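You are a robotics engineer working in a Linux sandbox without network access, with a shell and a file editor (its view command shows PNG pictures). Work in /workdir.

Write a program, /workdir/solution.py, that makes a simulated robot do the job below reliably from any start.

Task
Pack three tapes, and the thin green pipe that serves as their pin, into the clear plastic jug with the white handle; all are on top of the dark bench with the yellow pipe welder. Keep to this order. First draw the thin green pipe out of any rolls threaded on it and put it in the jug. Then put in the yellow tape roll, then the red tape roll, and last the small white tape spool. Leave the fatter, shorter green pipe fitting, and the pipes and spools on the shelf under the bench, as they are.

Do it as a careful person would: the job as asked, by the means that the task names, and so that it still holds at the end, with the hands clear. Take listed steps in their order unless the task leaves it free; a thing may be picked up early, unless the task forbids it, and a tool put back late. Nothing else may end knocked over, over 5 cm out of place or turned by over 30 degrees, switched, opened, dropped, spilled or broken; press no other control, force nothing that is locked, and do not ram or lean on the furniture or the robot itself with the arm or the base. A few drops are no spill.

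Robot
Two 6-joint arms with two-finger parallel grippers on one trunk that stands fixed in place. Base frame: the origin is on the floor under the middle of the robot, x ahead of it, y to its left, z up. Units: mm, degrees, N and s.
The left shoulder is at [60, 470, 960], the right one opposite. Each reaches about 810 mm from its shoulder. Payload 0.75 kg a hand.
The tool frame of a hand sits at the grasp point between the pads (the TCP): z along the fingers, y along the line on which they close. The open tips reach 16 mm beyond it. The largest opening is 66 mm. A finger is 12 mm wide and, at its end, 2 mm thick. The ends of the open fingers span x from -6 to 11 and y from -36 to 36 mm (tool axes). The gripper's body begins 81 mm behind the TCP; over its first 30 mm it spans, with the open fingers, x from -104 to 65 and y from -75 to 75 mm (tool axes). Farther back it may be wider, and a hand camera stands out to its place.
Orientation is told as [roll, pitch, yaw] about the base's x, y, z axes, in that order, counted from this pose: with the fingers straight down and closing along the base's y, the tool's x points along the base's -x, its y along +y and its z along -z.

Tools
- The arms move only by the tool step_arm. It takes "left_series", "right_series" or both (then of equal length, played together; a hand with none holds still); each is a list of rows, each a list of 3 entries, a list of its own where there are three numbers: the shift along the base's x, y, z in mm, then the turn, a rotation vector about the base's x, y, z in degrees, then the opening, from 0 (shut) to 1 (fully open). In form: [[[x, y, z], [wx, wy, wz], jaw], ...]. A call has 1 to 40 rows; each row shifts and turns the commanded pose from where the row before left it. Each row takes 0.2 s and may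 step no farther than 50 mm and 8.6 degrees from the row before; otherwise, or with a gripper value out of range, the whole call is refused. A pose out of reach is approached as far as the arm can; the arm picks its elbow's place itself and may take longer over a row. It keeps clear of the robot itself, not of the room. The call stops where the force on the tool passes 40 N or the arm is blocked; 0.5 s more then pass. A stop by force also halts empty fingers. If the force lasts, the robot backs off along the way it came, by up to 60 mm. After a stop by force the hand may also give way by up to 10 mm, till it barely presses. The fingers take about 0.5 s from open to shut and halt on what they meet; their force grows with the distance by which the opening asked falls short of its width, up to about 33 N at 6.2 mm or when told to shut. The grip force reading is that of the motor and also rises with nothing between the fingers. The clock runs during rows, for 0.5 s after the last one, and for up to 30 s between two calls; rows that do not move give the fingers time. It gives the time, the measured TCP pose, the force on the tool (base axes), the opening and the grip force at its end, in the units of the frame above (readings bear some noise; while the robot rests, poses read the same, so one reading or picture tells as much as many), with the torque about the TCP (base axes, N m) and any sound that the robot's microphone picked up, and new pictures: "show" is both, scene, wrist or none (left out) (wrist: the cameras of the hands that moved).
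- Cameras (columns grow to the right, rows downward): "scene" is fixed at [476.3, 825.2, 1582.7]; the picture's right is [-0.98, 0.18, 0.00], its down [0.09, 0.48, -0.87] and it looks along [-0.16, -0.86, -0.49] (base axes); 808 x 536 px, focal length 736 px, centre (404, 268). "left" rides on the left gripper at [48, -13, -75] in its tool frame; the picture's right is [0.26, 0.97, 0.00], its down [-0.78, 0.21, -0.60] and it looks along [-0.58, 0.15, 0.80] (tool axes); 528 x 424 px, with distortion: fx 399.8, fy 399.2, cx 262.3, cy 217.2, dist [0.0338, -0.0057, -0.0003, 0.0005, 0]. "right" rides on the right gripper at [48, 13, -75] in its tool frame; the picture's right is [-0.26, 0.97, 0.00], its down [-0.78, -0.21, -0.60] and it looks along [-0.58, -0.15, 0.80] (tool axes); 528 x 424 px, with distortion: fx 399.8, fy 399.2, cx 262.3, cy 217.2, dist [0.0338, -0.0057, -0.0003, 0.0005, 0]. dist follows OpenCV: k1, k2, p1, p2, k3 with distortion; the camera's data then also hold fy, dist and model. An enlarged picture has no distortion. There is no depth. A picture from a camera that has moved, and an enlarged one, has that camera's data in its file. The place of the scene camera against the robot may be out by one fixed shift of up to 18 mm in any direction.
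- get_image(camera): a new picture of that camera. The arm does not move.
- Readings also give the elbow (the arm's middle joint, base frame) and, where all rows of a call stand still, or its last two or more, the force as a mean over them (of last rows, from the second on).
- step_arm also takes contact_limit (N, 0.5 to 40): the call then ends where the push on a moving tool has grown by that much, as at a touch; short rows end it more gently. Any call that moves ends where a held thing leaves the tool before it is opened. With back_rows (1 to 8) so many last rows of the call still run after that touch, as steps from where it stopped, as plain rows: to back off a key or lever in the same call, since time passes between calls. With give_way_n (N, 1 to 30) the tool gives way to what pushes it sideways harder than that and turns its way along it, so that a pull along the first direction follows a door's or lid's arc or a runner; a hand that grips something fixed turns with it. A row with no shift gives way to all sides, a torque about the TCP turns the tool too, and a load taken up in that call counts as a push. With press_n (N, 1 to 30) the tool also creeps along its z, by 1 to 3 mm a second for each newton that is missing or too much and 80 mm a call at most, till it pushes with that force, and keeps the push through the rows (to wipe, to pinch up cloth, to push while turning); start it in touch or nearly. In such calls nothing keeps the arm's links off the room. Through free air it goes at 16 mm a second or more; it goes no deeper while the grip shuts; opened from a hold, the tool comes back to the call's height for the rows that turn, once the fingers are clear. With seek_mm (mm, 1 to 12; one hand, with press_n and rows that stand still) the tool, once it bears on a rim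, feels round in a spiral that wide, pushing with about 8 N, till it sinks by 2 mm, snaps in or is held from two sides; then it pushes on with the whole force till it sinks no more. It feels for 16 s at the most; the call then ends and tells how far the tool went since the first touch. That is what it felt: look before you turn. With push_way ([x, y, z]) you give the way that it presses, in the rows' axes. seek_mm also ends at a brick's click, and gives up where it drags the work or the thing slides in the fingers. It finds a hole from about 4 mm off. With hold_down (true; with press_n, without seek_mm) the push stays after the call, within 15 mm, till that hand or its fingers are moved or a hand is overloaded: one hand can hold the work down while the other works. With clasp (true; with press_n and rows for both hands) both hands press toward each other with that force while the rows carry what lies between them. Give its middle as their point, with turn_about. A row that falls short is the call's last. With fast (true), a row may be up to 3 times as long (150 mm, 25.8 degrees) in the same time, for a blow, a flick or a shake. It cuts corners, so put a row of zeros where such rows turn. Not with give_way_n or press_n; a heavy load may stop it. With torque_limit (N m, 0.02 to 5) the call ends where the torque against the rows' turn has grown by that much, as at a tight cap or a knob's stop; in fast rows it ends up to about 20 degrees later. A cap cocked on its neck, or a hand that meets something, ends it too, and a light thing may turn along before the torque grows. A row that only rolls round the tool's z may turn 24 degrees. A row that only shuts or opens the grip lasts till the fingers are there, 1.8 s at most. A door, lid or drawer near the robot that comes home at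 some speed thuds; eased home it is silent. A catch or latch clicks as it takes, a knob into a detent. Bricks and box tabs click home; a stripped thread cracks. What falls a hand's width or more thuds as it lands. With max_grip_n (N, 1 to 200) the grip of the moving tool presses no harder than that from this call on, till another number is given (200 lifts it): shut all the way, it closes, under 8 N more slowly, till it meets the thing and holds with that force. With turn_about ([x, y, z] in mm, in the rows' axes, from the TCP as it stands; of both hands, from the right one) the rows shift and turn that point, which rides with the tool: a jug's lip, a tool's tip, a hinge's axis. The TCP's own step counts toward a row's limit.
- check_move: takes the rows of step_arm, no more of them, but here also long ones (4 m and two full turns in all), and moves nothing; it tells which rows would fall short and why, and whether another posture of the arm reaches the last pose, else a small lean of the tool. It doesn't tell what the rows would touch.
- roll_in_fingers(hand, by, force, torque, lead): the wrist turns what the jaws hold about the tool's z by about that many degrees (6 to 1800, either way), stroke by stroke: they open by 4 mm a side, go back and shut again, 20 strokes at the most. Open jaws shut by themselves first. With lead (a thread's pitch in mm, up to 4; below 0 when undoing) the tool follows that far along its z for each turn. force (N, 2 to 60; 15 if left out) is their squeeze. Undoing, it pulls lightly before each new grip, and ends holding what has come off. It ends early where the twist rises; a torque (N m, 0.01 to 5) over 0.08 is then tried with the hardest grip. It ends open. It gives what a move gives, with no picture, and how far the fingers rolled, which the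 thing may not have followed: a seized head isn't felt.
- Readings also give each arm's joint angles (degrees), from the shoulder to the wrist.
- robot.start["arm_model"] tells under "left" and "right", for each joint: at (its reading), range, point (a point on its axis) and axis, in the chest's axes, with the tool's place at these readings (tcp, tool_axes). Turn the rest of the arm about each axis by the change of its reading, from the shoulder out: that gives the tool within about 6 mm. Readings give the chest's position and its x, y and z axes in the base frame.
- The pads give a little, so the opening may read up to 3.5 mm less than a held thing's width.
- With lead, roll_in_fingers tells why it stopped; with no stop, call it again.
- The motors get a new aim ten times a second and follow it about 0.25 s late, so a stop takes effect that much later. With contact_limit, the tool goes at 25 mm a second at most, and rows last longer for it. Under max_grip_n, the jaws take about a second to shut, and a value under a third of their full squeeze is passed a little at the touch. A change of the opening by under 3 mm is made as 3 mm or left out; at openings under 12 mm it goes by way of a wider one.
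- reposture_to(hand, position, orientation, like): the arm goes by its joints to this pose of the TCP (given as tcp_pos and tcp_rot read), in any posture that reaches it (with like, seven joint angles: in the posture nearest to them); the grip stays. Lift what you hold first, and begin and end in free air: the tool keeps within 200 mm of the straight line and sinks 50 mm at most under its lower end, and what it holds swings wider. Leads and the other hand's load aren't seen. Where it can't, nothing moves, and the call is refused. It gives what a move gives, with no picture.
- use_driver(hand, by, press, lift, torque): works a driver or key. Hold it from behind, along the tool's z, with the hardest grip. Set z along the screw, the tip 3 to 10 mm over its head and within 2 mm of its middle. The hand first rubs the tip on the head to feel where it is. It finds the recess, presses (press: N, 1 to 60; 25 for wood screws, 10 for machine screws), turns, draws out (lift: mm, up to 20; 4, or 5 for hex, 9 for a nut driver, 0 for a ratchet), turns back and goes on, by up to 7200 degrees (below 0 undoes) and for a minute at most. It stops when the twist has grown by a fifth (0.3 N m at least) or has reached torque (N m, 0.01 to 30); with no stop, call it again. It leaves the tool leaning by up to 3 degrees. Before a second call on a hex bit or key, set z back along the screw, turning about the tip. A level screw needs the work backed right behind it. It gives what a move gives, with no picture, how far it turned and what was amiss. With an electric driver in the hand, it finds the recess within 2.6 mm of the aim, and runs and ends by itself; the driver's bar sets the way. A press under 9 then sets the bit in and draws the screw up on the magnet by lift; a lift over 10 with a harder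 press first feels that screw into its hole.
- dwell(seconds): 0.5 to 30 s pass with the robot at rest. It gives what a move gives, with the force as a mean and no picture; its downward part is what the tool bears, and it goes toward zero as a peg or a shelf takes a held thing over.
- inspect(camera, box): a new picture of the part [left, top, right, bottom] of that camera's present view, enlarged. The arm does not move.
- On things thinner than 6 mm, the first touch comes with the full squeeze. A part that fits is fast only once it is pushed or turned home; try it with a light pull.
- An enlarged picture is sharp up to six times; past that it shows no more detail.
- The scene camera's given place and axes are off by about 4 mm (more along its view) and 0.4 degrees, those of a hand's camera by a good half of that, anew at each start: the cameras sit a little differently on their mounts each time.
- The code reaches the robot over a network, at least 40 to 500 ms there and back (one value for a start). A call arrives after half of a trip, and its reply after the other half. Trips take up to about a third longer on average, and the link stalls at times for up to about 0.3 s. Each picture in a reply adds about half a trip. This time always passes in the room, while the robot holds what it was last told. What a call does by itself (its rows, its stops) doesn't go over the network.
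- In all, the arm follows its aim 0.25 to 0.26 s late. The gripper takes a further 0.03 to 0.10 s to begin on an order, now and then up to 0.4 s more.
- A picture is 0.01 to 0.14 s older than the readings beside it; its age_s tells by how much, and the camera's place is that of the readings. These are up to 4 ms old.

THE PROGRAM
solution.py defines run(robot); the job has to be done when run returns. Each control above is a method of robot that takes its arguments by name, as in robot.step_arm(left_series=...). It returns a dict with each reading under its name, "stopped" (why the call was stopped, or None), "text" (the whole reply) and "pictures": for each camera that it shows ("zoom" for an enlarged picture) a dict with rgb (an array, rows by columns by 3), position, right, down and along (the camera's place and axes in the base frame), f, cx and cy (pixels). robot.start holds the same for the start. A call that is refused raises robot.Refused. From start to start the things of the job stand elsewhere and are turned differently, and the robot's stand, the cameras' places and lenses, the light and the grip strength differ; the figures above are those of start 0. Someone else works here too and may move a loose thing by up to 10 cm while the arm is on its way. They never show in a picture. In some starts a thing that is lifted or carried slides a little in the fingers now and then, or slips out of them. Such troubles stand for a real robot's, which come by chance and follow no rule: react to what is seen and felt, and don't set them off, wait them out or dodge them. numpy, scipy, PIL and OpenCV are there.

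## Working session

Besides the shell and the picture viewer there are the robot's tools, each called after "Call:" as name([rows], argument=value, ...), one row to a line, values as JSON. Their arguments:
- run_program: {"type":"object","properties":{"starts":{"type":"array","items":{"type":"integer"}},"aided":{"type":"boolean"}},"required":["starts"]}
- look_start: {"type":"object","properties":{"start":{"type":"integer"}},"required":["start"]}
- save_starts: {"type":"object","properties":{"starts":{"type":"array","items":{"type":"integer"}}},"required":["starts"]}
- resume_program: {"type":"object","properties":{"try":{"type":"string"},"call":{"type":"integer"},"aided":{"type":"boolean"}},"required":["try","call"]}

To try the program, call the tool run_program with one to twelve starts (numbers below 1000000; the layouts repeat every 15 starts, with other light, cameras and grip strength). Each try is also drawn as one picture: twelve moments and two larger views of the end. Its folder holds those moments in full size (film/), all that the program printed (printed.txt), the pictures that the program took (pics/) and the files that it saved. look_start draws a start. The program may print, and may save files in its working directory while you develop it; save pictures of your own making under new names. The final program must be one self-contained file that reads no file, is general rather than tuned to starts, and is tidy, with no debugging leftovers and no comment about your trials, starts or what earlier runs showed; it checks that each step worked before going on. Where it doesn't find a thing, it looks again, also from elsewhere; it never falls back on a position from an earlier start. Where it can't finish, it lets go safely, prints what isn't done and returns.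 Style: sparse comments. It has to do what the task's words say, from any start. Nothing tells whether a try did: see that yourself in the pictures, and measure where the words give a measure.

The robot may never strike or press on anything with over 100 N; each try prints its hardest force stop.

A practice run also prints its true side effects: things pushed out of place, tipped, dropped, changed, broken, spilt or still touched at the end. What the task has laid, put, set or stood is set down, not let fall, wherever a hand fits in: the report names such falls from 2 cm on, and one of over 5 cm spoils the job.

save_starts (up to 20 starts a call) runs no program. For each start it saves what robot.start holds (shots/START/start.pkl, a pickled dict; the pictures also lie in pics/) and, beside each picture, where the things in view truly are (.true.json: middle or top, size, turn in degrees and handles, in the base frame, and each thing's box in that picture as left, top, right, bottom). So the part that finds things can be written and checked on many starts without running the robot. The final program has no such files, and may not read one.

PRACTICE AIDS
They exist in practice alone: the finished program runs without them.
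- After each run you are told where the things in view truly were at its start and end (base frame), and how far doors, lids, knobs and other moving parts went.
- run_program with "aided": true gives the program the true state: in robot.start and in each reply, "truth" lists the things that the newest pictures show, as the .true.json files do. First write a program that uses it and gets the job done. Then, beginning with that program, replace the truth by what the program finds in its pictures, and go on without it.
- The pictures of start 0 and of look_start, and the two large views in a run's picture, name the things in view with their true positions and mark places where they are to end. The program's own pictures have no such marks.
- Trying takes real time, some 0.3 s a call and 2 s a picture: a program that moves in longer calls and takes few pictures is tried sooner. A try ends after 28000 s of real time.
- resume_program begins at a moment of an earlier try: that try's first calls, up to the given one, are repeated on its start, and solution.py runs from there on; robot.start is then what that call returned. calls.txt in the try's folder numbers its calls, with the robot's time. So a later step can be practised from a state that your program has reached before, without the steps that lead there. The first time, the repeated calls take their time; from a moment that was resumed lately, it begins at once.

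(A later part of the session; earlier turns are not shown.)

```bash
cd /workdir && python3 pl2.py 023_start113 0 1;  python3 pl2.py 023_start112 0 1
```

```text
pull right left ([ 375.3 -126.1  932.7] R(-14,66)) puller rot [-5.0, -35.4, 124.9] grip 33.2
31 P (0,0,0) | H (0.0,0.0,0.0) (0,0,11) | P (0,0,0) (1,-2,7) w 18.7 | p(0,0,0) y(0,0,0) w(0,0,0) 
32 H (-2,1,-15) | H (-0.2,0.0,-0.1) (16,-5,16) | P (0,0,0) (0,-2,7) w 18.7 | p(0,0,0) y(0,0,-1) w(0,0,0) 
33 P (7,-1,30) | H (-0.1,-0.2,0.3) (11,-3,16) | P (2,0,2) (-12,4,-19) w 18.5 | p(2,-1,2) y(0,0,1)/3 w(2,1,1)/3 
34 P (-1,1,3) | H (-0.1,-0.3,0.3) (9,-3,16) | P (2,0,3) (0,1,-17) w 18.5 | p(2,-1,2) y(0,0,1)/4 w(3,0,2)/4 
35 P (0,0,4) | H (-0.2,-0.2,0.4) (9,-3,16) | P (2,0,3) (-1,1,-20) w 18.5 | p(3,0,3)/2 y(0,0,2)/5 w(4,1,2)/5 
36 P (-1,0,4) | H (-0.3,-0.3,0.4) (9,-3,16) | P (2,-1,4) (4,0,-21) w 18.5 | p(3,0,3)/3 y(0,0,2)/6 w(4,1,3)/6 
37 P (0,0,5) | H (-0.3,-0.2,0.5) (9,-3,15) | P (2,-1,4) (5,0,-24) w 18.7 | p(3,0,4)/3 y(0,0,2)/7 w(5,2,3)/7 
38 P (0,1,5) | H (-0.4,0.6,0.9) (7,-1,16) | P (2,-2,5) (4,-1,-27) w 18.7 | p(4,0,5)/4 y(1,0,3)/9 w(6,3,4)/8 
39 H (-1,0,-10) | H (-0.2,0.5,1.2) (-21,5,19) | P (3,-2,6) (4,-1,-26) w 18.7 | p(4,0,5)/5 y(1,0,3)/10 w(6,3,4)/9 
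40 P (0,1,5) | H (-0.1,0.8,1.2) (-4,0,22) | P (3,-2,6) (4,-2,-28) w 18.7 | p(4,0,6)/5 y(1,0,4)/10 w(7,4,5)/10 
41 H (-2,1,-11) | H (-0.5,0.7,1.1) (-7,1,24) | P (3,-2,7) (6,-2,-27) w 18.7 | p(5,1,6)/6 y(1,0,4)/11 w(8,5,5)/11 
42 P (0,1,5) | H (-0.4,0.7,1.0) (-5,0,23) | P (3,-2,7) (13,-4,-28) w 18.7 | p(5,1,7)/7 y(1,0,4)/12 w(9,6,5)/11 
43 H (-2,1,-11) | H (0.0,0.7,0.8) (-28,6,26) | P (3,-2,8) (12,-5,-27) w 18.7 | p(5,1,7)/7 y(1,0,4)/12 w(9,6,5)/12 
44 P (0,0,5) | H (0.1,0.6,0.8) (-25,6,25) | P (3,-2,8) (23,-7,-26) w 18.7 | p(5,1,7)/7 y(1,0,4)/12 w(9,6,5)/12 
45 P (-4,2,22) | H (0.4,-1.7,-1.1) (-14,4,-1) | P (2,5,66) (5,-3,3) w 0.0 | p(4,1,7)/9 y(-1,-1,3)/12 w(10,7,5)/12 STOP stopped in row 3 (right hand): the held thing left the tool;
pull right left ([ 369.7 -136.1  933.1] R(-22,58)) puller rot [-5.1, -45.3, 138.9] grip 33.2
82 P (0,0,0) | H (0.0,0.0,0.0) (7,-2,11) | P (0,0,0) (-19,7,0) w 18.5 | p(0,0,0)/4 y(0,0,0) w(0,0,0) 
83 H (-1,-2,-14) | H (0.2,-0.1,0.0) (-21,4,13) | P (0,0,0) (-16,5,0) w 18.5 | p(0,0,0)/4 y(0,0,0) w(0,0,0) 
84 P (1,0,24) | H (0.5,1.1,-0.1) (-18,5,14) | P (0,-1,1) (-12,4,-14) w 18.3 | p(1,-1,1)/3 y(1,-1,1)/2 w(2,-1,0) 
85 P (0,2,3) | H (0.5,1.6,-0.1) (-16,4,14) | P (0,-1,1) (2,-2,-12) w 18.3 | p(1,-1,1)/2 y(1,-1,1)/2 w(4,-1,1)/2 
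86 P (1,0,4) | H (0.3,2.9,0.0) (-15,4,14) | P (1,-1,2) (19,-8,-9) w 18.3 | p(3,-1,1)/2 y(3,-1,1)/3 w(5,-1,1)/2 
87 P (2,-1,5) | H (0.4,3.4,0.1) (-13,4,15) | P (1,-2,2) (-6,1,-19) w 18.3 | p(3,-1,2)/2 y(4,-2,1)/3 w(6,-1,1)/3 
88 P (0,1,4) | H (0.5,4.1,0.3) (-12,5,15) | P (2,-2,3) (6,-5,-17) w 18.3 | p(4,-2,2) y(4,-1,2)/4 w(7,-2,1)/3 
89 P (0,0,4) | H (0.3,5.0,0.3) (-12,5,15) | P (2,-2,3) (13,-7,-19) w 18.3 | p(5,-2,3) y(6,-1,2)/4 w(8,-2,2)/4 
90 P (1,0,5) | H (0.3,6.2,0.4) (-10,6,15) | P (3,-3,4) (14,-7,-20) w 18.3 | p(6,-3,3) y(6,-2,2)/5 w(9,-2,2)/5 
91 P (0,0,5) | H (0.2,6.6,0.6) (-9,4,16) | P (3,-3,4) (21,-8,-22) w 18.3 | p(6,-3,3)/2 y(7,-3,2)/5 w(11,-2,3)/5 
92 P (1,0,5) | H (0.3,7.0,0.8) (-9,5,15) | P (3,-3,5) (13,-7,-25) w 18.3 | p(6,-4,4)/2 y(7,-3,3)/5 w(11,-2,3)/5 
93 P (-3,3,25) | H (2.1,8.3,16.8) (-11,5,21) | P (3,-5,22) (-3,-3,-38) w 18.5 | p(7,-6,21)/2 y(8,-6,20)/7 w(12,-5,20)/6 
94 H (8,11,53) | H (3.2,11.8,23.4) (-12,2,6) | P (7,-4,29) (17,-9,-24) w 18.3 | p(9,-6,28)/2 y(11,-7,26)/6 w(13,-9,26)/6 
95 P (2,-5,-29) | H (5.5,9.5,36.3) (-9,1,8) | P (4,-4,42) (-24,7,-15) w 18.3 | p(6,-8,41)/3 y(7,-9,40)/5 w(9,-11,39)/5 
96 P (-9,6,-31) | H (4.3,8.0,23.2) (4,-1,4) | P (-3,5,10) (20,-8,-1) w 18.3 | p(0,1,9)/2 y(3,0,7)/4 w(4,0,7)/4 
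97 P (3,-7,-25) | H (4.2,8.0,22.7) (3,0,5) | P (0,2,3) (6,-2,8) w 18.3 | p(3,0,3)/2 y(6,-1,2)/3 w(6,-2,1)/3 
98 P (0,0,0) | H (4.4,4.1,21.5) (2,-2,3) | P (0,2,3) (5,0,5) w 37.8 | p(5,-1,1)/3 y(8,-2,0) w(6,-1,0) 
pull right left ([ 493.1 -130.4  930.5] R(-44,58)) puller rot [-0.7, -46.6, 89.4] grip 32.8
29 P (0,0,0) | H (0.0,0.0,0.0) (-3,1,13) | P (0,0,0) (-5,2,5) w 18.6 | p(0,0,0)/2 y(0,0,0) w(0,0,0) 
30 H (-2,1,-19) | H (0.1,0.0,-0.3) (-5,1,19) | P (0,0,0) (-6,1,4) w 18.6 | p(0,0,0)/2 y(-1,-1,0) w(0,0,0) 
31 P (7,-1,37) | H (0.3,-0.1,0.0) (-9,0,20) | P (1,1,1) (-22,8,-20) w 18.6 | p(1,-1,1) y(-1,-1,1)/2 w(0,0,1)/2 
32 P (-1,2,4) | H (0.3,-0.1,0.1) (-7,0,18) | P (1,1,2) (-13,3,-18) w 18.6 | p(1,0,2) y(0,-1,1)/3 w(1,-1,1)/2 
33 P (0,0,5) | H (0.4,-0.3,0.2) (-8,0,19) | P (0,1,2) (-5,1,-19) w 18.6 | p(1,0,2) y(-1,-1,2)/3 w(1,0,1)/3 
34 P (1,0,5) | H (0.5,-0.2,0.4) (-6,1,19) | P (0,1,3) (-1,0,-19) w 18.4 | p(1,0,3) y(0,-1,2)/5 w(3,0,2)/4 
35 P (1,0,6) | H (0.6,1.2,0.4) (-6,1,20) | P (2,0,4) (11,-3,-18) w 18.6 | p(4,0,4)/2 y(2,-1,3)/7 w(6,0,3)/6 
36 P (1,-1,7) | H (0.4,1.8,0.0) (-5,1,19) | P (3,-1,5) (6,-1,-21) w 18.6 | p(6,0,5)/5 y(3,-1,4)/10 w(10,1,4)/9 
37 P (0,0,6) | H (0.4,1.8,0.0) (-3,1,19) | P (3,-1,6) (0,1,-26) w 18.6 | p(7,0,6)/6 y(3,-1,4)/11 w(12,2,5)/10 
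38 P (-1,1,6) | H (0.4,2.0,0.0) (-3,2,20) | P (3,-2,7) (4,0,-29) w 18.6 | p(8,0,7)/7 y(3,-1,5)/12 w(13,3,5)/11 
39 P (-1,1,6) | H (0.5,2.2,-0.1) (-3,2,19) | P (3,-2,8) (8,-2,-30) w 18.6 | p(9,0,7)/7 y(4,-2,5)/13 w(15,3,6)/12 
40 P (-4,2,22) | H (0.7,2.7,2.7) (-17,1,-1) | P (2,-3,12) (1,0,1) w 18.7 | p(8,-1,11)/10 y(3,-2,8)/14 w(16,3,10)/14 STOP stopped in row 3 (right hand): the force on the tool passed 
41 H (-7,-1,-56) | H (0.8,2.0,-2.0) (14,-1,17) | P (1,-3,8) (6,-3,2) w 18.7 | p(7,-1,7)/10 y(2,-3,4)/13 w(15,4,5)/13 
42 H (7,0,51) | H (1.1,2.1,-1.7) (4,-1,1) | P (1,-4,8) (8,-4,1) w 18.7 | p(7,-1,7)/10 y(2,-3,4)/13 w(15,4,6)/13 
43 P (-4,4,-2) | H (1.0,2.5,-1.6) (4,-1,2) | P (1,-2,6) (19,-7,3) w 18.7 | p(8,0,5)/10 y(2,-2,3)/10 w(16,4,4)/9 
44 P (-1,1,-24) | H (1.0,2.6,-1.6) (4,0,-1) | P (1,0,5) (6,-4,13) w 18.7 | p(8,2,5)/10 y(3,-1,3)/9 w(16,5,3)/8 
45 P (0,0,0) | H (0.9,2.7,-1.4) (4,-1,1) | P (1,0,5) (-1,0,0) w 37.8 | p(8,2,5)/10 y(3,-1,3)/9 w(16,6,3)/7 
pull right left ([ 474.2 -128.   926.4] R(-37,58)) puller rot [-4.1, -46.9, 103.0] grip 33.2
176 P (0,0,0) | H (0.0,0.0,0.0) (4,0,13) | P (0,0,0) (-22,4,0) w 18.2 | p(0,0,0)/3 y(0,0,0)/2 w(0,0,0) 
177 H (-2,1,-18) | H (-0.4,0.3,0.0) (-17,3,18) | P (0,0,0) (-19,3,0) w 18.2 | p(0,0,0)/2 y(1,1,0)/2 w(0,0,0) 
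178 P (2,0,29) | H (-0.4,0.6,0.2) (-16,3,17) | P (0,1,0) (-5,0,-12) w 18.2 | p(0,0,0)/2 y(1,0,0)/2 w(1,-1,0) 
179 P (0,0,5) | H (-0.3,1.1,0.3) (-14,3,17) | P (0,1,1) (-7,3,-14) w 18.2 | p(1,-1,1)/2 y(1,0,0)/2 w(1,-1,1)/2 
180 P (0,0,5) | H (0.0,1.4,0.2) (-13,2,17) | P (1,1,2) (-8,3,-17) w 18.2 | p(1,0,1)/3 y(2,0,0)/3 w(2,0,1)/3 
181 P (0,0,5) | H (0.1,1.7,0.3) (-11,2,19) | P (1,1,2) (1,1,-18) w 18.2 | p(2,0,2)/3 y(3,0,1)/4 w(3,-1,2)/4 
182 P (1,-1,5) | H (-0.1,2.2,0.5) (-11,1,18) | P (1,1,3) (-11,4,-23) w 18.2 | p(2,0,3)/3 y(4,0,1)/5 w(3,-1,2)/5 
183 P (-1,1,5) | H (0.2,3.4,0.8) (-8,2,18) | P (1,1,5) (-4,2,-24) w 18.1 | p(3,-1,4)/4 y(5,0,2)/7 w(5,-2,3)/7 
184 H (-1,0,-14) | H (0.9,4.1,0.7) (-24,4,21) | P (2,0,5) (-3,1,-24) w 18.1 | p(4,-2,5)/4 y(6,-1,2)/8 w(6,-2,4)/8 
185 P (0,0,5) | H (1.1,4.4,0.7) (-22,4,22) | P (2,0,6) (7,-2,-25) w 18.1 | p(4,-2,5)/5 y(7,-1,2)/9 w(7,-3,4)/9 
186 P (0,-1,6) | H (1.1,4.5,0.7) (-19,5,22) | P (2,-1,6) (3,1,-27) w 18.1 | p(4,-2,6)/5 y(7,-1,2)/9 w(7,-3,4)/9 
187 P (0,1,6) | H (1.1,4.6,1.0) (-18,5,21) | P (2,-1,7) (10,-2,-28) w 18.1 | p(5,-2,6)/5 y(7,-1,3)/9 w(7,-2,4)/9 
188 P (-4,1,23) | H (1.4,4.9,2.5) (5,0,1) | P (0,-4,10) (9,-3,4) w 18.2 | p(4,-4,8)/8 y(7,-4,5)/12 w(10,-2,7)/12 STOP stopped in row 3 (right hand): the force on the tool passed 
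189 H (-7,-2,-54) | H (0.9,4.2,-0.2) (11,-2,17) | P (0,-3,8) (3,-2,0) w 18.2 | p(3,-4,6)/8 y(6,-4,3)/11 w(8,-1,5)/11 
190 P (4,1,23) | H (1.0,4.3,-0.1) (13,-1,17) | P (0,-4,8) (-16,4,-17) w 18.2 | p(3,-4,6)/8 y(6,-4,3)/11 w(9,-2,5)/11 
191 P (0,3,4) | H (1.0,5.4,0.2) (11,0,17) | P (1,-4,8) (4,-4,-12) w 18.2 | p(5,-4,7)/8 y(7,-4,3)/11 w(9,-2,5)/11 
192 P (1,1,6) | H (1.0,6.9,0.1) (10,0,17) | P (2,-4,8) (15,-7,-12) w 18.2 | p(6,-4,7)/8 y(8,-4,3)/12 w(11,-2,5)/12 
193 P (1,0,6) | H (0.9,8.7,0.1) (8,1,17) | P (4,-4,8) (16,-7,-15) w 18.2 | p(8,-3,7)/8 y(10,-4,3)/12 w(13,-1,5)/12 
194 P (0,0,7) | H (0.8,9.4,0.2) (6,2,17) | P (4,-4,9) (21,-8,-18) w 18.2 | p(8,-4,7)/8 y(12,-4,3)/12 w(14,-2,5)/12 
195 P (0,-1,7) | H (0.8,9.9,0.3) (6,2,17) | P (4,-4,9) (21,-7,-21) w 18.2 | p(9,-3,8)/8 y(12,-4,3)/13 w(14,-1,6)/13 
196 P (0,0,7) | H (0.8,10.0,0.6) (4,2,18) | P (4,-4,10) (21,-7,-24) w 18.2 | p(9,-3,8)/9 y(12,-4,4)/13 w(14,-1,6)/13 
197 P (0,0,7) | H (0.8,10.1,1.1) (4,2,18) | P (5,-4,10) (23,-8,-27) w 18.2 | p(9,-3,9)/9 y(12,-4,4)/13 w(14,-1,6)/13 
198 H (-1,-5,-13) | H (0.6,10.5,1.6) (-16,6,20) | P (5,-4,10) (19,-6,-28) w 18.2 | p(9,-3,9)/9 y(13,-3,4)/14 w(15,0,7)/14 
199 P (-1,0,7) | H (0.7,10.3,1.6) (-14,6,21) | P (5,-4,10) (19,-8,-32) w 18.2 | p(9,-3,9)/9 y(13,-3,4)/14 w(15,0,7)/14 
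200 P (-6,6,19) | H (0.9,7.9,2.5) (-1,1,-1) | P (3,-5,12) (7,-3,3) w 18.2 | p(6,-4,10)/8 y(10,-4,5)/13 w(12,-1,7)/13 STOP stopped in row 3 (right hand): the force on the tool passed 
201 H (-6,-4,-48) | H (0.8,6.8,0.0) (5,-1,15) | P (2,-4,10) (3,-1,0) w 18.2 | p(6,-4,8)/8 y(9,-5,3)/12 w(11,-1,5)/12 
202 P (2,2,23) | H (0.8,7.0,-0.1) (5,1,16) | P (2,-4,10) (6,-2,-11) w 18.2 | p(6,-4,8)/8 y(9,-5,3)/12 w(11,-1,5)/12 
203 P (0,2,6) | H (0.8,7.1,0.1) (3,0,16) | P (2,-4,10) (-3,-1,-17) w 18.2 | p(6,-4,8)/8 y(9,-5,3)/12 w(11,-1,5)/12 
204 P (-1,2,5) | H (0.9,7.3,0.2) (3,0,16) | P (2,-4,10) (5,-3,-18) w 18.2 | p(6,-4,8)/8 y(9,-5,3)/13 w(12,-1,5)/12 
205 P (0,1,6) | H (0.8,8.1,0.4) (6,0,15) | P (3,-4,10) (19,-8,-15) w 18.2 | p(7,-3,9)/8 y(10,-4,3)/13 w(12,-1,6)/13 
206 P (1,0,7) | H (0.8,8.7,0.4) (5,1,16) | P (3,-4,10) (9,-4,-23) w 18.2 | p(8,-3,9)/8 y(10,-4,3)/13 w(13,-1,6)/13 
207 P (0,1,6) | H (0.8,9.1,0.8) (4,3,16) | P (4,-3,11) (20,-7,-22) w 18.2 | p(8,-3,9)/8 y(12,-4,4)/13 w(14,-1,6)/13 
208 P (0,0,7) | H (0.7,10.1,1.4) (3,2,16) | P (4,-4,12) (21,-7,-23) w 18.2 | p(9,-3,10)/9 y(12,-4,5)/14 w(14,-1,7)/14 
209 H (-1,-5,-13) | H (0.7,10.3,1.7) (-9,5,19) | P (4,-4,12) (25,-8,-24) w 18.2 | p(9,-3,11)/9 y(13,-5,5)/14 w(15,0,7)/14 
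210 P (0,-1,7) | H (0.7,10.2,1.7) (-10,4,19) | P (4,-4,12) (13,-4,-30) w 18.2 | p(9,-3,11)/8 y(13,-5,5)/14 w(14,0,7)/14 
211 H (-2,-3,-14) | H (0.8,10.2,1.8) (-8,5,23) | P (5,-4,13) (14,-4,-31) w 18.2 | p(9,-3,11)/8 y(13,-5,5)/14 w(14,0,7)/14 
212 P (-1,1,6) | H (0.8,10.0,1.3) (-12,2,-1) | P (4,-4,12) (-2,1,-1) w 18.2 | p(8,-3,11)/8 y(12,-6,4)/14 w(14,-1,6)/14 STOP stopped in row 2 (right hand): the force on the tool passed 
213 H (-6,-5,-43) | H (0.6,9.5,0.0) (8,0,13) | P (4,-4,11) (-2,0,-2) w 18.2 | p(8,-3,10)/8 y(11,-5,3)/14 w(13,-1,6)/14 
214 P (2,2,24) | H (0.6,9.2,0.0) (7,0,14) | P (3,-4,11) (-13,4,-18) w 18.2 | p(8,-3,10)/8 y(11,-5,3)/14 w(13,-1,6)/14 
215 P (-2,3,5) | H (0.6,9.0,0.1) (6,1,14) | P (3,-4,12) (6,0,-14) w 18.2 | p(7,-3,10)/8 y(11,-5,4)/14 w(13,-1,6)/14 
216 P (-1,2,6) | H (0.6,8.2,0.1) (4,0,14) | P (2,-3,12) (7,-3,-18) w 18.2 | p(6,-4,10)/8 y(10,-4,4)/14 w(12,-1,6)/14 
217 P (0,1,6) | H (0.6,8.1,0.1) (5,2,14) | P (2,-3,12) (19,-8,-16) w 18.2 | p(6,-4,10)/8 y(10,-4,4)/14 w(12,-1,6)/14 
218 P (1,-1,7) | H (0.7,8.0,0.4) (3,1,15) | P (2,-3,12) (10,-6,-22) w 18.2 | p(5,-3,11)/8 y(10,-5,4)/14 w(11,0,6)/14 
219 P (0,0,6) | H (0.6,9.2,1.8) (2,1,15) | P (3,-4,14) (13,-4,-24) w 18.2 | p(7,-3,12)/8 y(11,-5,5)/15 w(13,0,8)/15 
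220 H (-1,-5,-13) | H (0.8,9.4,1.9) (-11,5,16) | P (3,-4,14) (15,-5,-23) w 18.2 | p(7,-3,13)/8 y(11,-5,6)/15 w(13,0,8)/15 
221 P (0,1,6) | H (0.6,9.8,1.8) (-13,5,17) | P (3,-4,14) (12,-6,-26) w 18.2 | p(7,-3,13)/8 y(11,-5,5)/15 w(13,0,8)/15 
222 H (-2,-3,-14) | H (0.6,9.8,1.7) (-3,3,23) | P (3,-4,15) (13,-6,-26) w 18.2 | p(7,-3,13)/8 y(11,-5,6)/15 w(13,0,8)/15 
223 P (0,0,6) | H (0.8,9.8,1.5) (-22,6,21) | P (3,-4,15) (16,-6,-28) w 18.2 | p(7,-3,13)/8 y(11,-5,5)/16 w(13,0,8)/15 
224 H (-2,-2,-15) | H (0.9,10.0,1.3) (-18,7,27) | P (3,-4,15) (16,-7,-28) w 18.2 | p(8,-3,14)/8 y(13,-5,5)/16 w(14,-1,8)/16 
225 P (0,0,6) | H (1.1,9.4,0.5) (-10,4,26) | P (3,-4,15) (8,-3,-34) w 18.2 | p(7,-3,13)/8 y(11,-5,5)/16 w(13,0,7)/16 
226 P (-4,3,15) | H (1.3,8.7,0.2) (-11,1,0) | P (2,-3,18) (13,-4,4) w 18.2 | p(6,-2,17)/7 y(10,-4,4)/14 w(12,1,6)/14 STOP stopped in row 3 (right hand): the force on the tool passed 
227 P (-4,6,-30) | H (1.4,8.9,0.6) (-9,1,0) | P (1,-2,9) (12,-8,18) w 18.1 | p(4,-1,8)/7 y(10,-4,-1) w(8,1,0) 
228 P (4,0,-2) | H (1.4,9.0,0.8) (-8,2,-1) | P (2,0,9) (-19,2,11) w 18.1 | p(5,0,8)/6 y(10,-4,-1) w(9,0,0) 
229 P (0,0,0) | H (1.2,8.0,0.5) (-7,2,0) | P (3,0,0) (-3,-1,10) w 37.9 | p(5,0,8)/7 y(10,-4,0) w(8,1,0) 
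```

```bash
cd /workdir; wc -l src/*.py; cat src/g_job.py
```

```text
  102 src/a_base.py
  138 src/b_shapes.py
  194 src/c_view.py
  337 src/d_world.py
  255 src/e_arm.py
  167 src/f_plan.py
  415 src/g_job.py
 1608 total
class Job:
    def __init__(self, robot):
        self.world = World(robot)
        self.arms = list(self.world.arms.values())
        self.setbacks, self.chance, self.taken = 0, np.random.default_rng(0), None

    def at(self, name):
        return self.world.pose[name][0]

    def choose(self, arm, costs):
        """The index of the cheapest pose. After setbacks the choice is varied, so that the same one is not made again."""
        if not np.isfinite(costs.min()):
            raise Setback(f"the {arm.side} hand finds no pose that is free and within reach")
        return (costs + 0.4 * min(self.setbacks, 4) * self.chance.random(len(costs))).argmin()

    def best(self, arm, poses, brush=(), ignore=()):
        k = self.choose(arm, poses.rated(arm, brush, ignore))
        return poses.p[k], poses.R[k]

    def way_in(self, arm, poses, ignore):
        """A pose at a thing, and the step back from it to where the hand's camera sees the thing ahead."""
        costs = poses.rated(arm, ("bench",) + ORDER, ignore)
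        k, rise, away = grid(np.argsort(costs)[:12], [0, 0.3, 0.8, 2, 9], [52, 40])
        p, R = poses.p[k], poses.R[k]
        backs = away[:, None] * unit(rise[:, None] * UP - R[:, :, 2])
        costs = costs[k] + abs(np.log(rise + 0.7)) / 2 + (52 - away) / 20 + over(-dot(backs, R[:, :, 0]), 13, 5)
        k = self.choose(arm, costs + arm.rate(p + backs, R, poses.opening, ("bench",) + ORDER, ignore))
        return p[k], R[k], backs[k]

    def watch(self, arm, target, turn=0, claims=()):
        """Brings a hand's camera to bear on a point, clear of the poses that the other hand is to take."""
        other, poses = self.world.other(arm), lookouts(arm, target, turn)
        points = placed(np.vstack(arm.points(66)), poses.p, poses.R)
        for pose in claims:
            poses.cost += crowding(other.whole_distance(points, pose).min(1) - 25)
        if "jug" not in self.world.lost and length(self.at("jug") - target) < 200:
            poses.cost += 4 * hidden(arm, poses, placed(SHAPES["jug"].handle[1:7], *self.world.pose["jug"]), claims)
        p, R = self.best(arm, poses)
        if length(p - arm.pose()[0]) > 25 or arm.jaw < 66:
            arm.travel(p, R, jaw=66)

    def make_room(self, arm, claims, target):
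        raised = [(p + 90 * UP, arm.within_reach(p + 90 * UP, R)) for p, R in claims if p[2] < self.world.bench + 130]
        self.watch(self.world.other(arm), target, 0, claims + raised)

    def clear_way(self, arm, p, R, brush):
        """The other hand, if it is idle, gets out of the way that this one would best take."""
        other, way = self.world.other(arm), arm.route(p, R, brush, ("arm",))[0]
        if len(way) and other.aloft() and not other.load:
            p, R = arm.corrected(*arm.chain(way)[2:])
            if other.whole_distance(placed(np.vstack(arm.points(arm.jaw)), p, R)).min() < 40:
                self.watch(other, self.at("jug"), 0, list(zip(p[::-2], R[::-2])))

    def haunts(self, name):
        """Where to look for a thing, and how far to swing the view round."""
        known = self.world.pose.get(name)
        if known:
            yield known[0], 0
        for place in (self.world.hint(name), self.world.home.get(name)):
            if place is not None and not (known and length(place - known[0]) < 30):
                yield place, 0
        for turn in (40, -40) if known else ():
            yield known[0], turn
        for (x, turn), y in itertools.product(((0, 0), (-50, 35), (60, -35)), (0, 130, -130, -260, 260, -400)):
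            yield self.world.middle() + [x, y, 0], turn

    def glance(self, arm, name, target, turn):
        with contextlib.suppress(Setback):
            self.watch(arm, target, turn)
        wanted = [name] + [other for other in ("fitting", "pipe") if other in self.world.lost]
        return name in self.world.look(arm, **dict.fromkeys(wanted, (target, 230)))

    def spot(self, name, haunts):
        """Whether a thing is found for sure at one of some places."""
        free = [arm for arm in self.arms if not arm.load]
        for target, turn in haunts:
            arms = sorted(free, key=lambda arm: length(target - arm.shoulder))
            for arm in arms[:2 if name in self.world.pose else 1]:
                if self.glance(arm, name, target, turn):
                    for swing in (turn + 30, turn - 30):
                        if name in self.world.lost:
                            self.glance(arm, name, self.at(name), swing)
                    if name not in self.world.lost:
                        return True
        return False

    def find(self, name):
        if not self.spot(name, self.haunts(name)):
            raise Unfinished(f"the {name} one is nowhere to be seen")

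    def approach(self, arm, names, choices, ignore=()):
        """Brings the hand to one of the poses at a thing, in a straight line and by the hand's own camera."""
        world, name = self.world, names[0]
        for _ in range(4):
            poses, planned = choices(), self.at(name)
            p, R, back = self.way_in(arm, poses, ignore)
            arm.travel(p + back, R, jaw=poses.opening)
            back, offset, seen = unit(back), p - planned, set()
            if world.other(arm).aloft():
                world.check(arm)
            seen.update(world.look(arm))
            if name not in world.lost and length(self.at(name) - planned) < 14:
                planned = self.at(name)
                arm.settle(planned + offset + 24 * back, R, 2.5, 3)
                seen.update(world.look(arm))
                if seen & set(names) and name not in world.lost and length(self.at(name) - planned) < 8:
                    arm.glide(self.at(name) + offset + 11 * back, R, 6)
                    arm.settle(self.at(name) + offset, R, 2, 2)
                    return
                arm.shift(40 * back)
            if name in world.lost or not seen & set(names):
                world.lose(name)
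                break
        raise Setback(f"the {name} one is not where it was seen")

    def pick(self, arm, name, choices, ignore=()):
        self.approach(arm, [name], choices, ignore)
        arm.grip(0)
        self.world.touch([name], 4, 3)
        if arm.read("gripper_width") < 8:
            raise Setback(f"the fingers missed the {name} one")
        arm.load, self.taken = {name: held(*arm.pose(), self.world.pose[name])}, self.world.pose[name][1]

    def let_go(self, arm, opening):
        for name, hold in arm.load.items():
            self.world.place(name, carried(*arm.pose(), hold), 6, 5)
        arm.load = {}
        arm.grip(opening)

    def team(self):
        """The arm that is to pull the pipe, and the cost of the work where the stack stands."""
        costs = [teamwork(arm, self.world.other(arm), np.zeros((1, 3))).min() for arm in self.arms]
        return self.arms[np.argmin(costs)], min(costs)

    def better_places(self, cost):
        """Places where both hands can work on the stack at less than some cost, with their costs."""
        world, here = self.world, self.at("pipe")
        shifts = world.spots(here[2]) - here
        gaps = world.distance_to("jug")(here + np.linspace(0, 1, 12)[:, None, None] * shifts)
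        costs = 2 + length(shifts) / 200 + 3 * (gaps.min(0) < min(45, gaps[0, 0] - 1)) + over(gaps[-1], 80, -20)
        costs += np.min([teamwork(arm, world.other(arm), shifts).min((1, 2)) for arm in self.arms], 0)
        best = np.argsort(costs)[:min(8, (costs < cost).sum())]
        return here + shifts[best], costs[best]

    def set_down(self, arm, places, costs):
        """Stands what a hand holds on the best of some places."""
        world, name = self.world, next(iter(arm.load))

        def landing(costs):
            world.look(arm)
            hold = arm.load[name]
            axes = erect(hold, arm.pose()[1] @ hold[1]) if len(arm.load) > 1 else self.taken
            return self.best(arm, landings(world, name, hold, axes, places, costs), ("bench",))

        p, R = landing(costs)
        with contextlib.suppress(Setback):
            self.clear_way(arm, p + 22 * UP, R, ("bench",))
        arm.travel(p + 22 * UP, R, ("bench",))
        with contextlib.suppress(Setback):
            p, R = landing(costs + length((places - carried(p, R, arm.load[name])[0])[:, :2]) / 3)
        arm.travel(p + 8 * UP, R, ("bench",))
        arm.settle(p - 2 * UP, R, 2.5, 2)
        self.let_go(arm, min(arm.read("gripper_width") + 22, 66))
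        arm.shift(45 * UP)
        world.look(arm)

    def move_stack(self, places, costs):
        """Carries the pipe with its rolls to another place on the bench and stands it up there."""
        world, rolls, unseen = self.world, self.world.threaded(), ORDER + ("arm",)

        def ends(p, R):
            hold = held(p, R, world.pose["pipe"])
            return landings(world, "pipe", hold, erect(hold, world.pose["pipe"][1]), places, costs)

        def choices(arm):
            poses, least = grasps(world, "pipe"), np.inf
            here, there = poses.rated(arm, ("bench",) + ORDER, ("arm",)), np.full(len(poses.p), np.inf)
            for k in np.argsort(here)[:np.isfinite(here).sum()]:
                if here[k] + costs.min() < least + 1:
                    there[k] = ends(poses.p[k], poses.R[k]).rated(arm, ("bench",), unseen).min()
                    least = min(least, here[k] + there[k])
            poses.cost = poses.cost + there
            return poses

        arm = min(self.arms, key=lambda arm: choices(arm).rated(arm, ("bench",) + ORDER, ("arm",)).min())
        grasp = self.best(arm, choices(arm), ("bench",) + ORDER, ("arm",))
        end = self.best(arm, ends(*grasp), ("bench",), unseen)
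        self.make_room(arm, [grasp, end], self.at("jug"))
        self.pick(arm, "pipe", lambda: choices(arm))
        arm.load.update({name: held(*arm.pose(), world.pose[name]) for name in rolls})
        arm.shift(18 * UP, 4)
        self.set_down(arm, places, costs)

    def draw_pipe(self, puller, holder):
        """One hand holds the rolls down while the other pulls."""
        world, top, here = self.world, self.world.threaded()[0], np.zeros((1, 3))

        def fork_choices():
            poses = forks(world, puller)
            poses.cost = teamwork(puller, holder, here)[0].min(1)
            return poses

        def pull_choices():
            poses, (p, R) = grasps(world, "pipe"), holder.pose()
            poses.cost = teamwork(puller, holder, here, Poses(p[None], R[None], holder.jaw, 0))[0, 0]
            return poses

        self.make_room(holder, [self.best(holder, fork_choices(), ("bench",) + ORDER, ("arm",))], 0.3 * self.at("pipe") + 0.7 * self.at("jug"))
        self.approach(holder, [top, "pipe"], fork_choices)
        rest = holder.pose()
        holder.bear(-8 * UP, rest)
        self.pick(puller, "pipe", pull_choices, ("arm",))
        start, rolls = puller.pose(), world.threaded()
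        riders = {name: held(*start, world.pose[name]) for name in rolls}
        try:
            self.pull(puller, holder, rest)
        except Setback:
            with contextlib.suppress(Setback):
                holder.relax()
                puller.relax()
                if puller.load:
                    puller.settle(*start, 4, 2)
            self.let_go(puller, 38)
            world.touch(rolls, 6, 5)
            raise
        puller.shift(unit((start[0] - rest[0] - 60 * start[1][:, 2]) * [1, 1, 0]) * 60 + 15 * UP, 15)
        holder.relax()
        holder.shift(25 * UP)
        holder.shift(-30 * rest[1][:, 2])
        world.touch(rolls, 4, 3)
        if top not in world.look(holder) and not any(self.glance(holder, top, self.at(top), turn) for turn in (0, -35)):
            puller.load.update(riders)
            raise Setback("the rolls came along with the pipe")

    def pull(self, puller, holder, rest):
        """The pull grows in steps until the pipe comes free. The holder presses harder only if the rolls begin to rise,
        and eases off if they tip. Friction in the joints can pass for force, so after a stop the forces are built up anew."""
        (start, axes), way = puller.pose(), upward(self.world.pose["pipe"][1])[:, 2]
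        level_of_rolls = holder.pose()[0][2]

        def risen():
            return (puller.pose()[0] - start) @ way

        def heaved():
            return holder.pose()[0][2] - level_of_rolls

        for press in (7, 14, 12, 10):
            with contextlib.suppress(Stop):
                holder.bear(-press * UP, rest)
                for more in (8, 4, 4, 4, 4, 4, 4, 4, 4):
                    if risen() > 21:
                        break
                    if not -1.6 - 1.5 * self.setbacks < heaved() < 12:
                        raise Setback("the rolls did not stay as they lay")
                    if heaved() > 0.7 and holder.read("wrist_force")[2] < 26:
                        holder.bear(-5 * UP, rest)
                    puller.bear(more * way, (start + risen() * way, axes))
                for lift in (30, 52, 80):
                    if heaved() < -1.6:
                        holder.relax()
                    if risen() < lift - 8:
                        puller.glide(start + lift * way, axes, 8)
                    if risen() < lift - 22 or heaved() > 12:
                        raise Setback("the pipe did not come free")
                puller.pressing = None
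                return
        raise Setback("the pull was stopped again and again")

    def put_in_jug(self, arm, name):
        world, opening = self.world, min(float(arm.read("gripper_width")) + 10, 66)
        watcher = world.other(arm)
        for _ in range(4):
            world.look(arm)
            planned, hold = self.at("jug"), arm.load[name]
            above, inside = path_into_jug(arm, name, hold, opening)
            self.make_room(arm, [above, inside], planned)
            arm.travel(*above)
            seen = world.look(watcher, jug=(planned, 135)) + world.look(arm)
            if "jug" not in seen or "jug" in world.lost:
                self.find("jug")
            slid = length(placed(SHAPES[name].points, *hold) - placed(SHAPES[name].points, *arm.load[name])).max()
            if length(self.at("jug") - planned) < 12 and slid < 12:
                break
        else:
            raise Setback("the jug does not stay where it was seen")
        (top, axes), (p, R), moved = above, inside, self.at("jug") - planned
        arm.settle(top + moved, axes, 3, 2)
        count = int(length(p - top) / 38) + 1
        for s in np.arange(1, count + 1) / count:
            arm.glide(top + moved + s * (p - top), rotation(s * turn_of(R @ axes.T)) @ axes, 13)
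        arm.settle(p + moved, R, 4, 1)
        self.let_go(arm, opening)
        world.lost.add(name)
        arm.send(arm.split(count=2))
        arm.shift(35 * UP, 15)
        arm.shift(max(top[2] - arm.pose()[0][2], 25) * UP, 15)
        arm.grip(0)
        if arm.read("gripper_width") > 7:
            arm.load = {name: hold}
            raise Setback(f"the {name} one has stayed on a finger")
        arm.grip(66)
        world.pose[name] = carried(p + moved, R, hold)

    def confirm(self, arm, name):
        """A thing that was let go in the jug counts as packed unless it is seen outside, and again on a closer look."""
        world, watcher, jug = self.world, self.world.other(arm), self.at("jug")
        for eye, radius in ((watcher, 50), (arm, 50), (arm, 200), (watcher, 200)):
            if eye is arm:
                with contextlib.suppress(Setback):
                    self.watch(arm, jug)
            if name in world.look(eye, **{name: (jug, radius)}):
                return world.in_jug(name) or not self.spot(name, [(self.at(name), 0)]) or world.in_jug(name)
        return True

    def packer(self, name):
        hold = np.array([0, 23.5, 12]), np.eye(3)
        return min(self.arms, key=lambda arm: grasps(self.world, name).rated_at(np.zeros((1, 3)), arm).min()
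                   + 2 * release(arm, "yellow", hold, 24)[0])

    def fetch(self, name):
        """Ends with the thing in a hand, and returns that arm."""
        world = self.world
        if name == "pipe" and world.threaded():
            if abs(world.pose[world.threaded()[0]][1][2, 2]) < 0.95:
                self.move_stack(*self.free_spots(self.at("pipe"), ORDER))
            arm, cost = self.team()
            if cost > 6 + 2 * self.setbacks:
                places, costs = self.better_places(cost)
                if len(places):
                    self.move_stack(places, costs)
                    arm = self.team()[0]
            self.draw_pipe(arm, world.other(arm))
            return arm
        arm = self.packer(name)
        grasp = self.best(arm, grasps(world, name), ("bench",) + ORDER, ("arm",))
        claims = [grasp]
        with contextlib.suppress(Setback):
            claims += path_into_jug(arm, name, held(*grasp, world.pose[name]), 24)
        self.make_room(arm, claims, self.at("jug"))
        self.pick(arm, name, lambda: grasps(world, name))
        arm.shift(30 * UP)
        return arm

    def free_spots(self, near, carried_along):
        """Places on the bench away from other things, which cost the more the farther they lie from a point."""
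        world = self.world
        spots = world.spots(world.bench + 10)
        costs = length((spots - near)[:, :2]) / 100
        for name in set(world.loose()) & set(world.pose) - set(carried_along):
            costs += over(world.distance_to(name)(spots), 70, -10)
        best = np.argsort(costs)[:36]
        return spots[best], costs[best]

    def recover(self, keep):
        """Eases off, puts down what cannot be taken on to the jug, and takes the hands away from the things."""
        for arm in sorted(self.arms, key=lambda arm: -arm.pose()[0][2]):
            with contextlib.suppress(Setback):
                arm.relax()
                if not arm.aloft():
                    arm.grip(arm.jaw if arm.load else max(arm.jaw, 38))
                    arm.withdraw()
            with contextlib.suppress(Setback):
                loads = list(arm.load.items())
                if len(loads) > 1 or loads and (not keep or release(arm, *loads[0], 24)[1] is None):
                    self.set_down(arm, *self.free_spots(arm.pose()[0], arm.load))

    def finish(self):
        """Lets down what is still held and takes both hands clear."""
        for arm in self.arms:
            with contextlib.suppress(Setback):
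                if arm.load:
                    arm.shift((self.world.bench - placed(arm.points(arm.jaw)[0], *arm.pose())[:, 2].min()) * UP, 3)
            with contextlib.suppress(Setback):
                if arm.load:
                    self.let_go(arm, 66)
                    arm.withdraw()
                self.watch(arm, self.at("jug") if "jug" in self.world.pose else self.world.middle())

    def pack(self, name):
        world = self.world
        for self.setbacks in range(10):
            try:
                arm = next((arm for arm in self.arms if arm.load), None)
                needed = [thing for thing in ("jug", "yellow" if name == "pipe" else name, name) if thing in world.loose()]
                for thing in dict.fromkeys(needed if self.setbacks and not arm else ()):
                    self.find(thing)
                for thing in 2 * needed:
                    if thing in world.lost:
                        self.find(thing)
                if not arm and world.in_jug(name):
                    return
                arm = arm or self.fetch(name)
                if len(arm.load) > 1:
                    raise Setback("the rolls are still on the pipe")
                self.put_in_jug(arm, name)
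                if self.confirm(arm, name):
                    return
            except Setback:
                self.recover(True)
        raise Unfinished(f"the {name} one could not be got into the jug")

    def run(self):
        try:
            self.find("yellow")
            for name in ORDER:
                self.pack(name)
                self.world.packed.append(name)
        except Unfinished as reason:
            self.recover(False)
            print(f"Not packed: {', '.join(ORDER[len(self.world.packed):])} ({reason}).")
        self.finish()


def run(robot):
    Job(robot).run()
```

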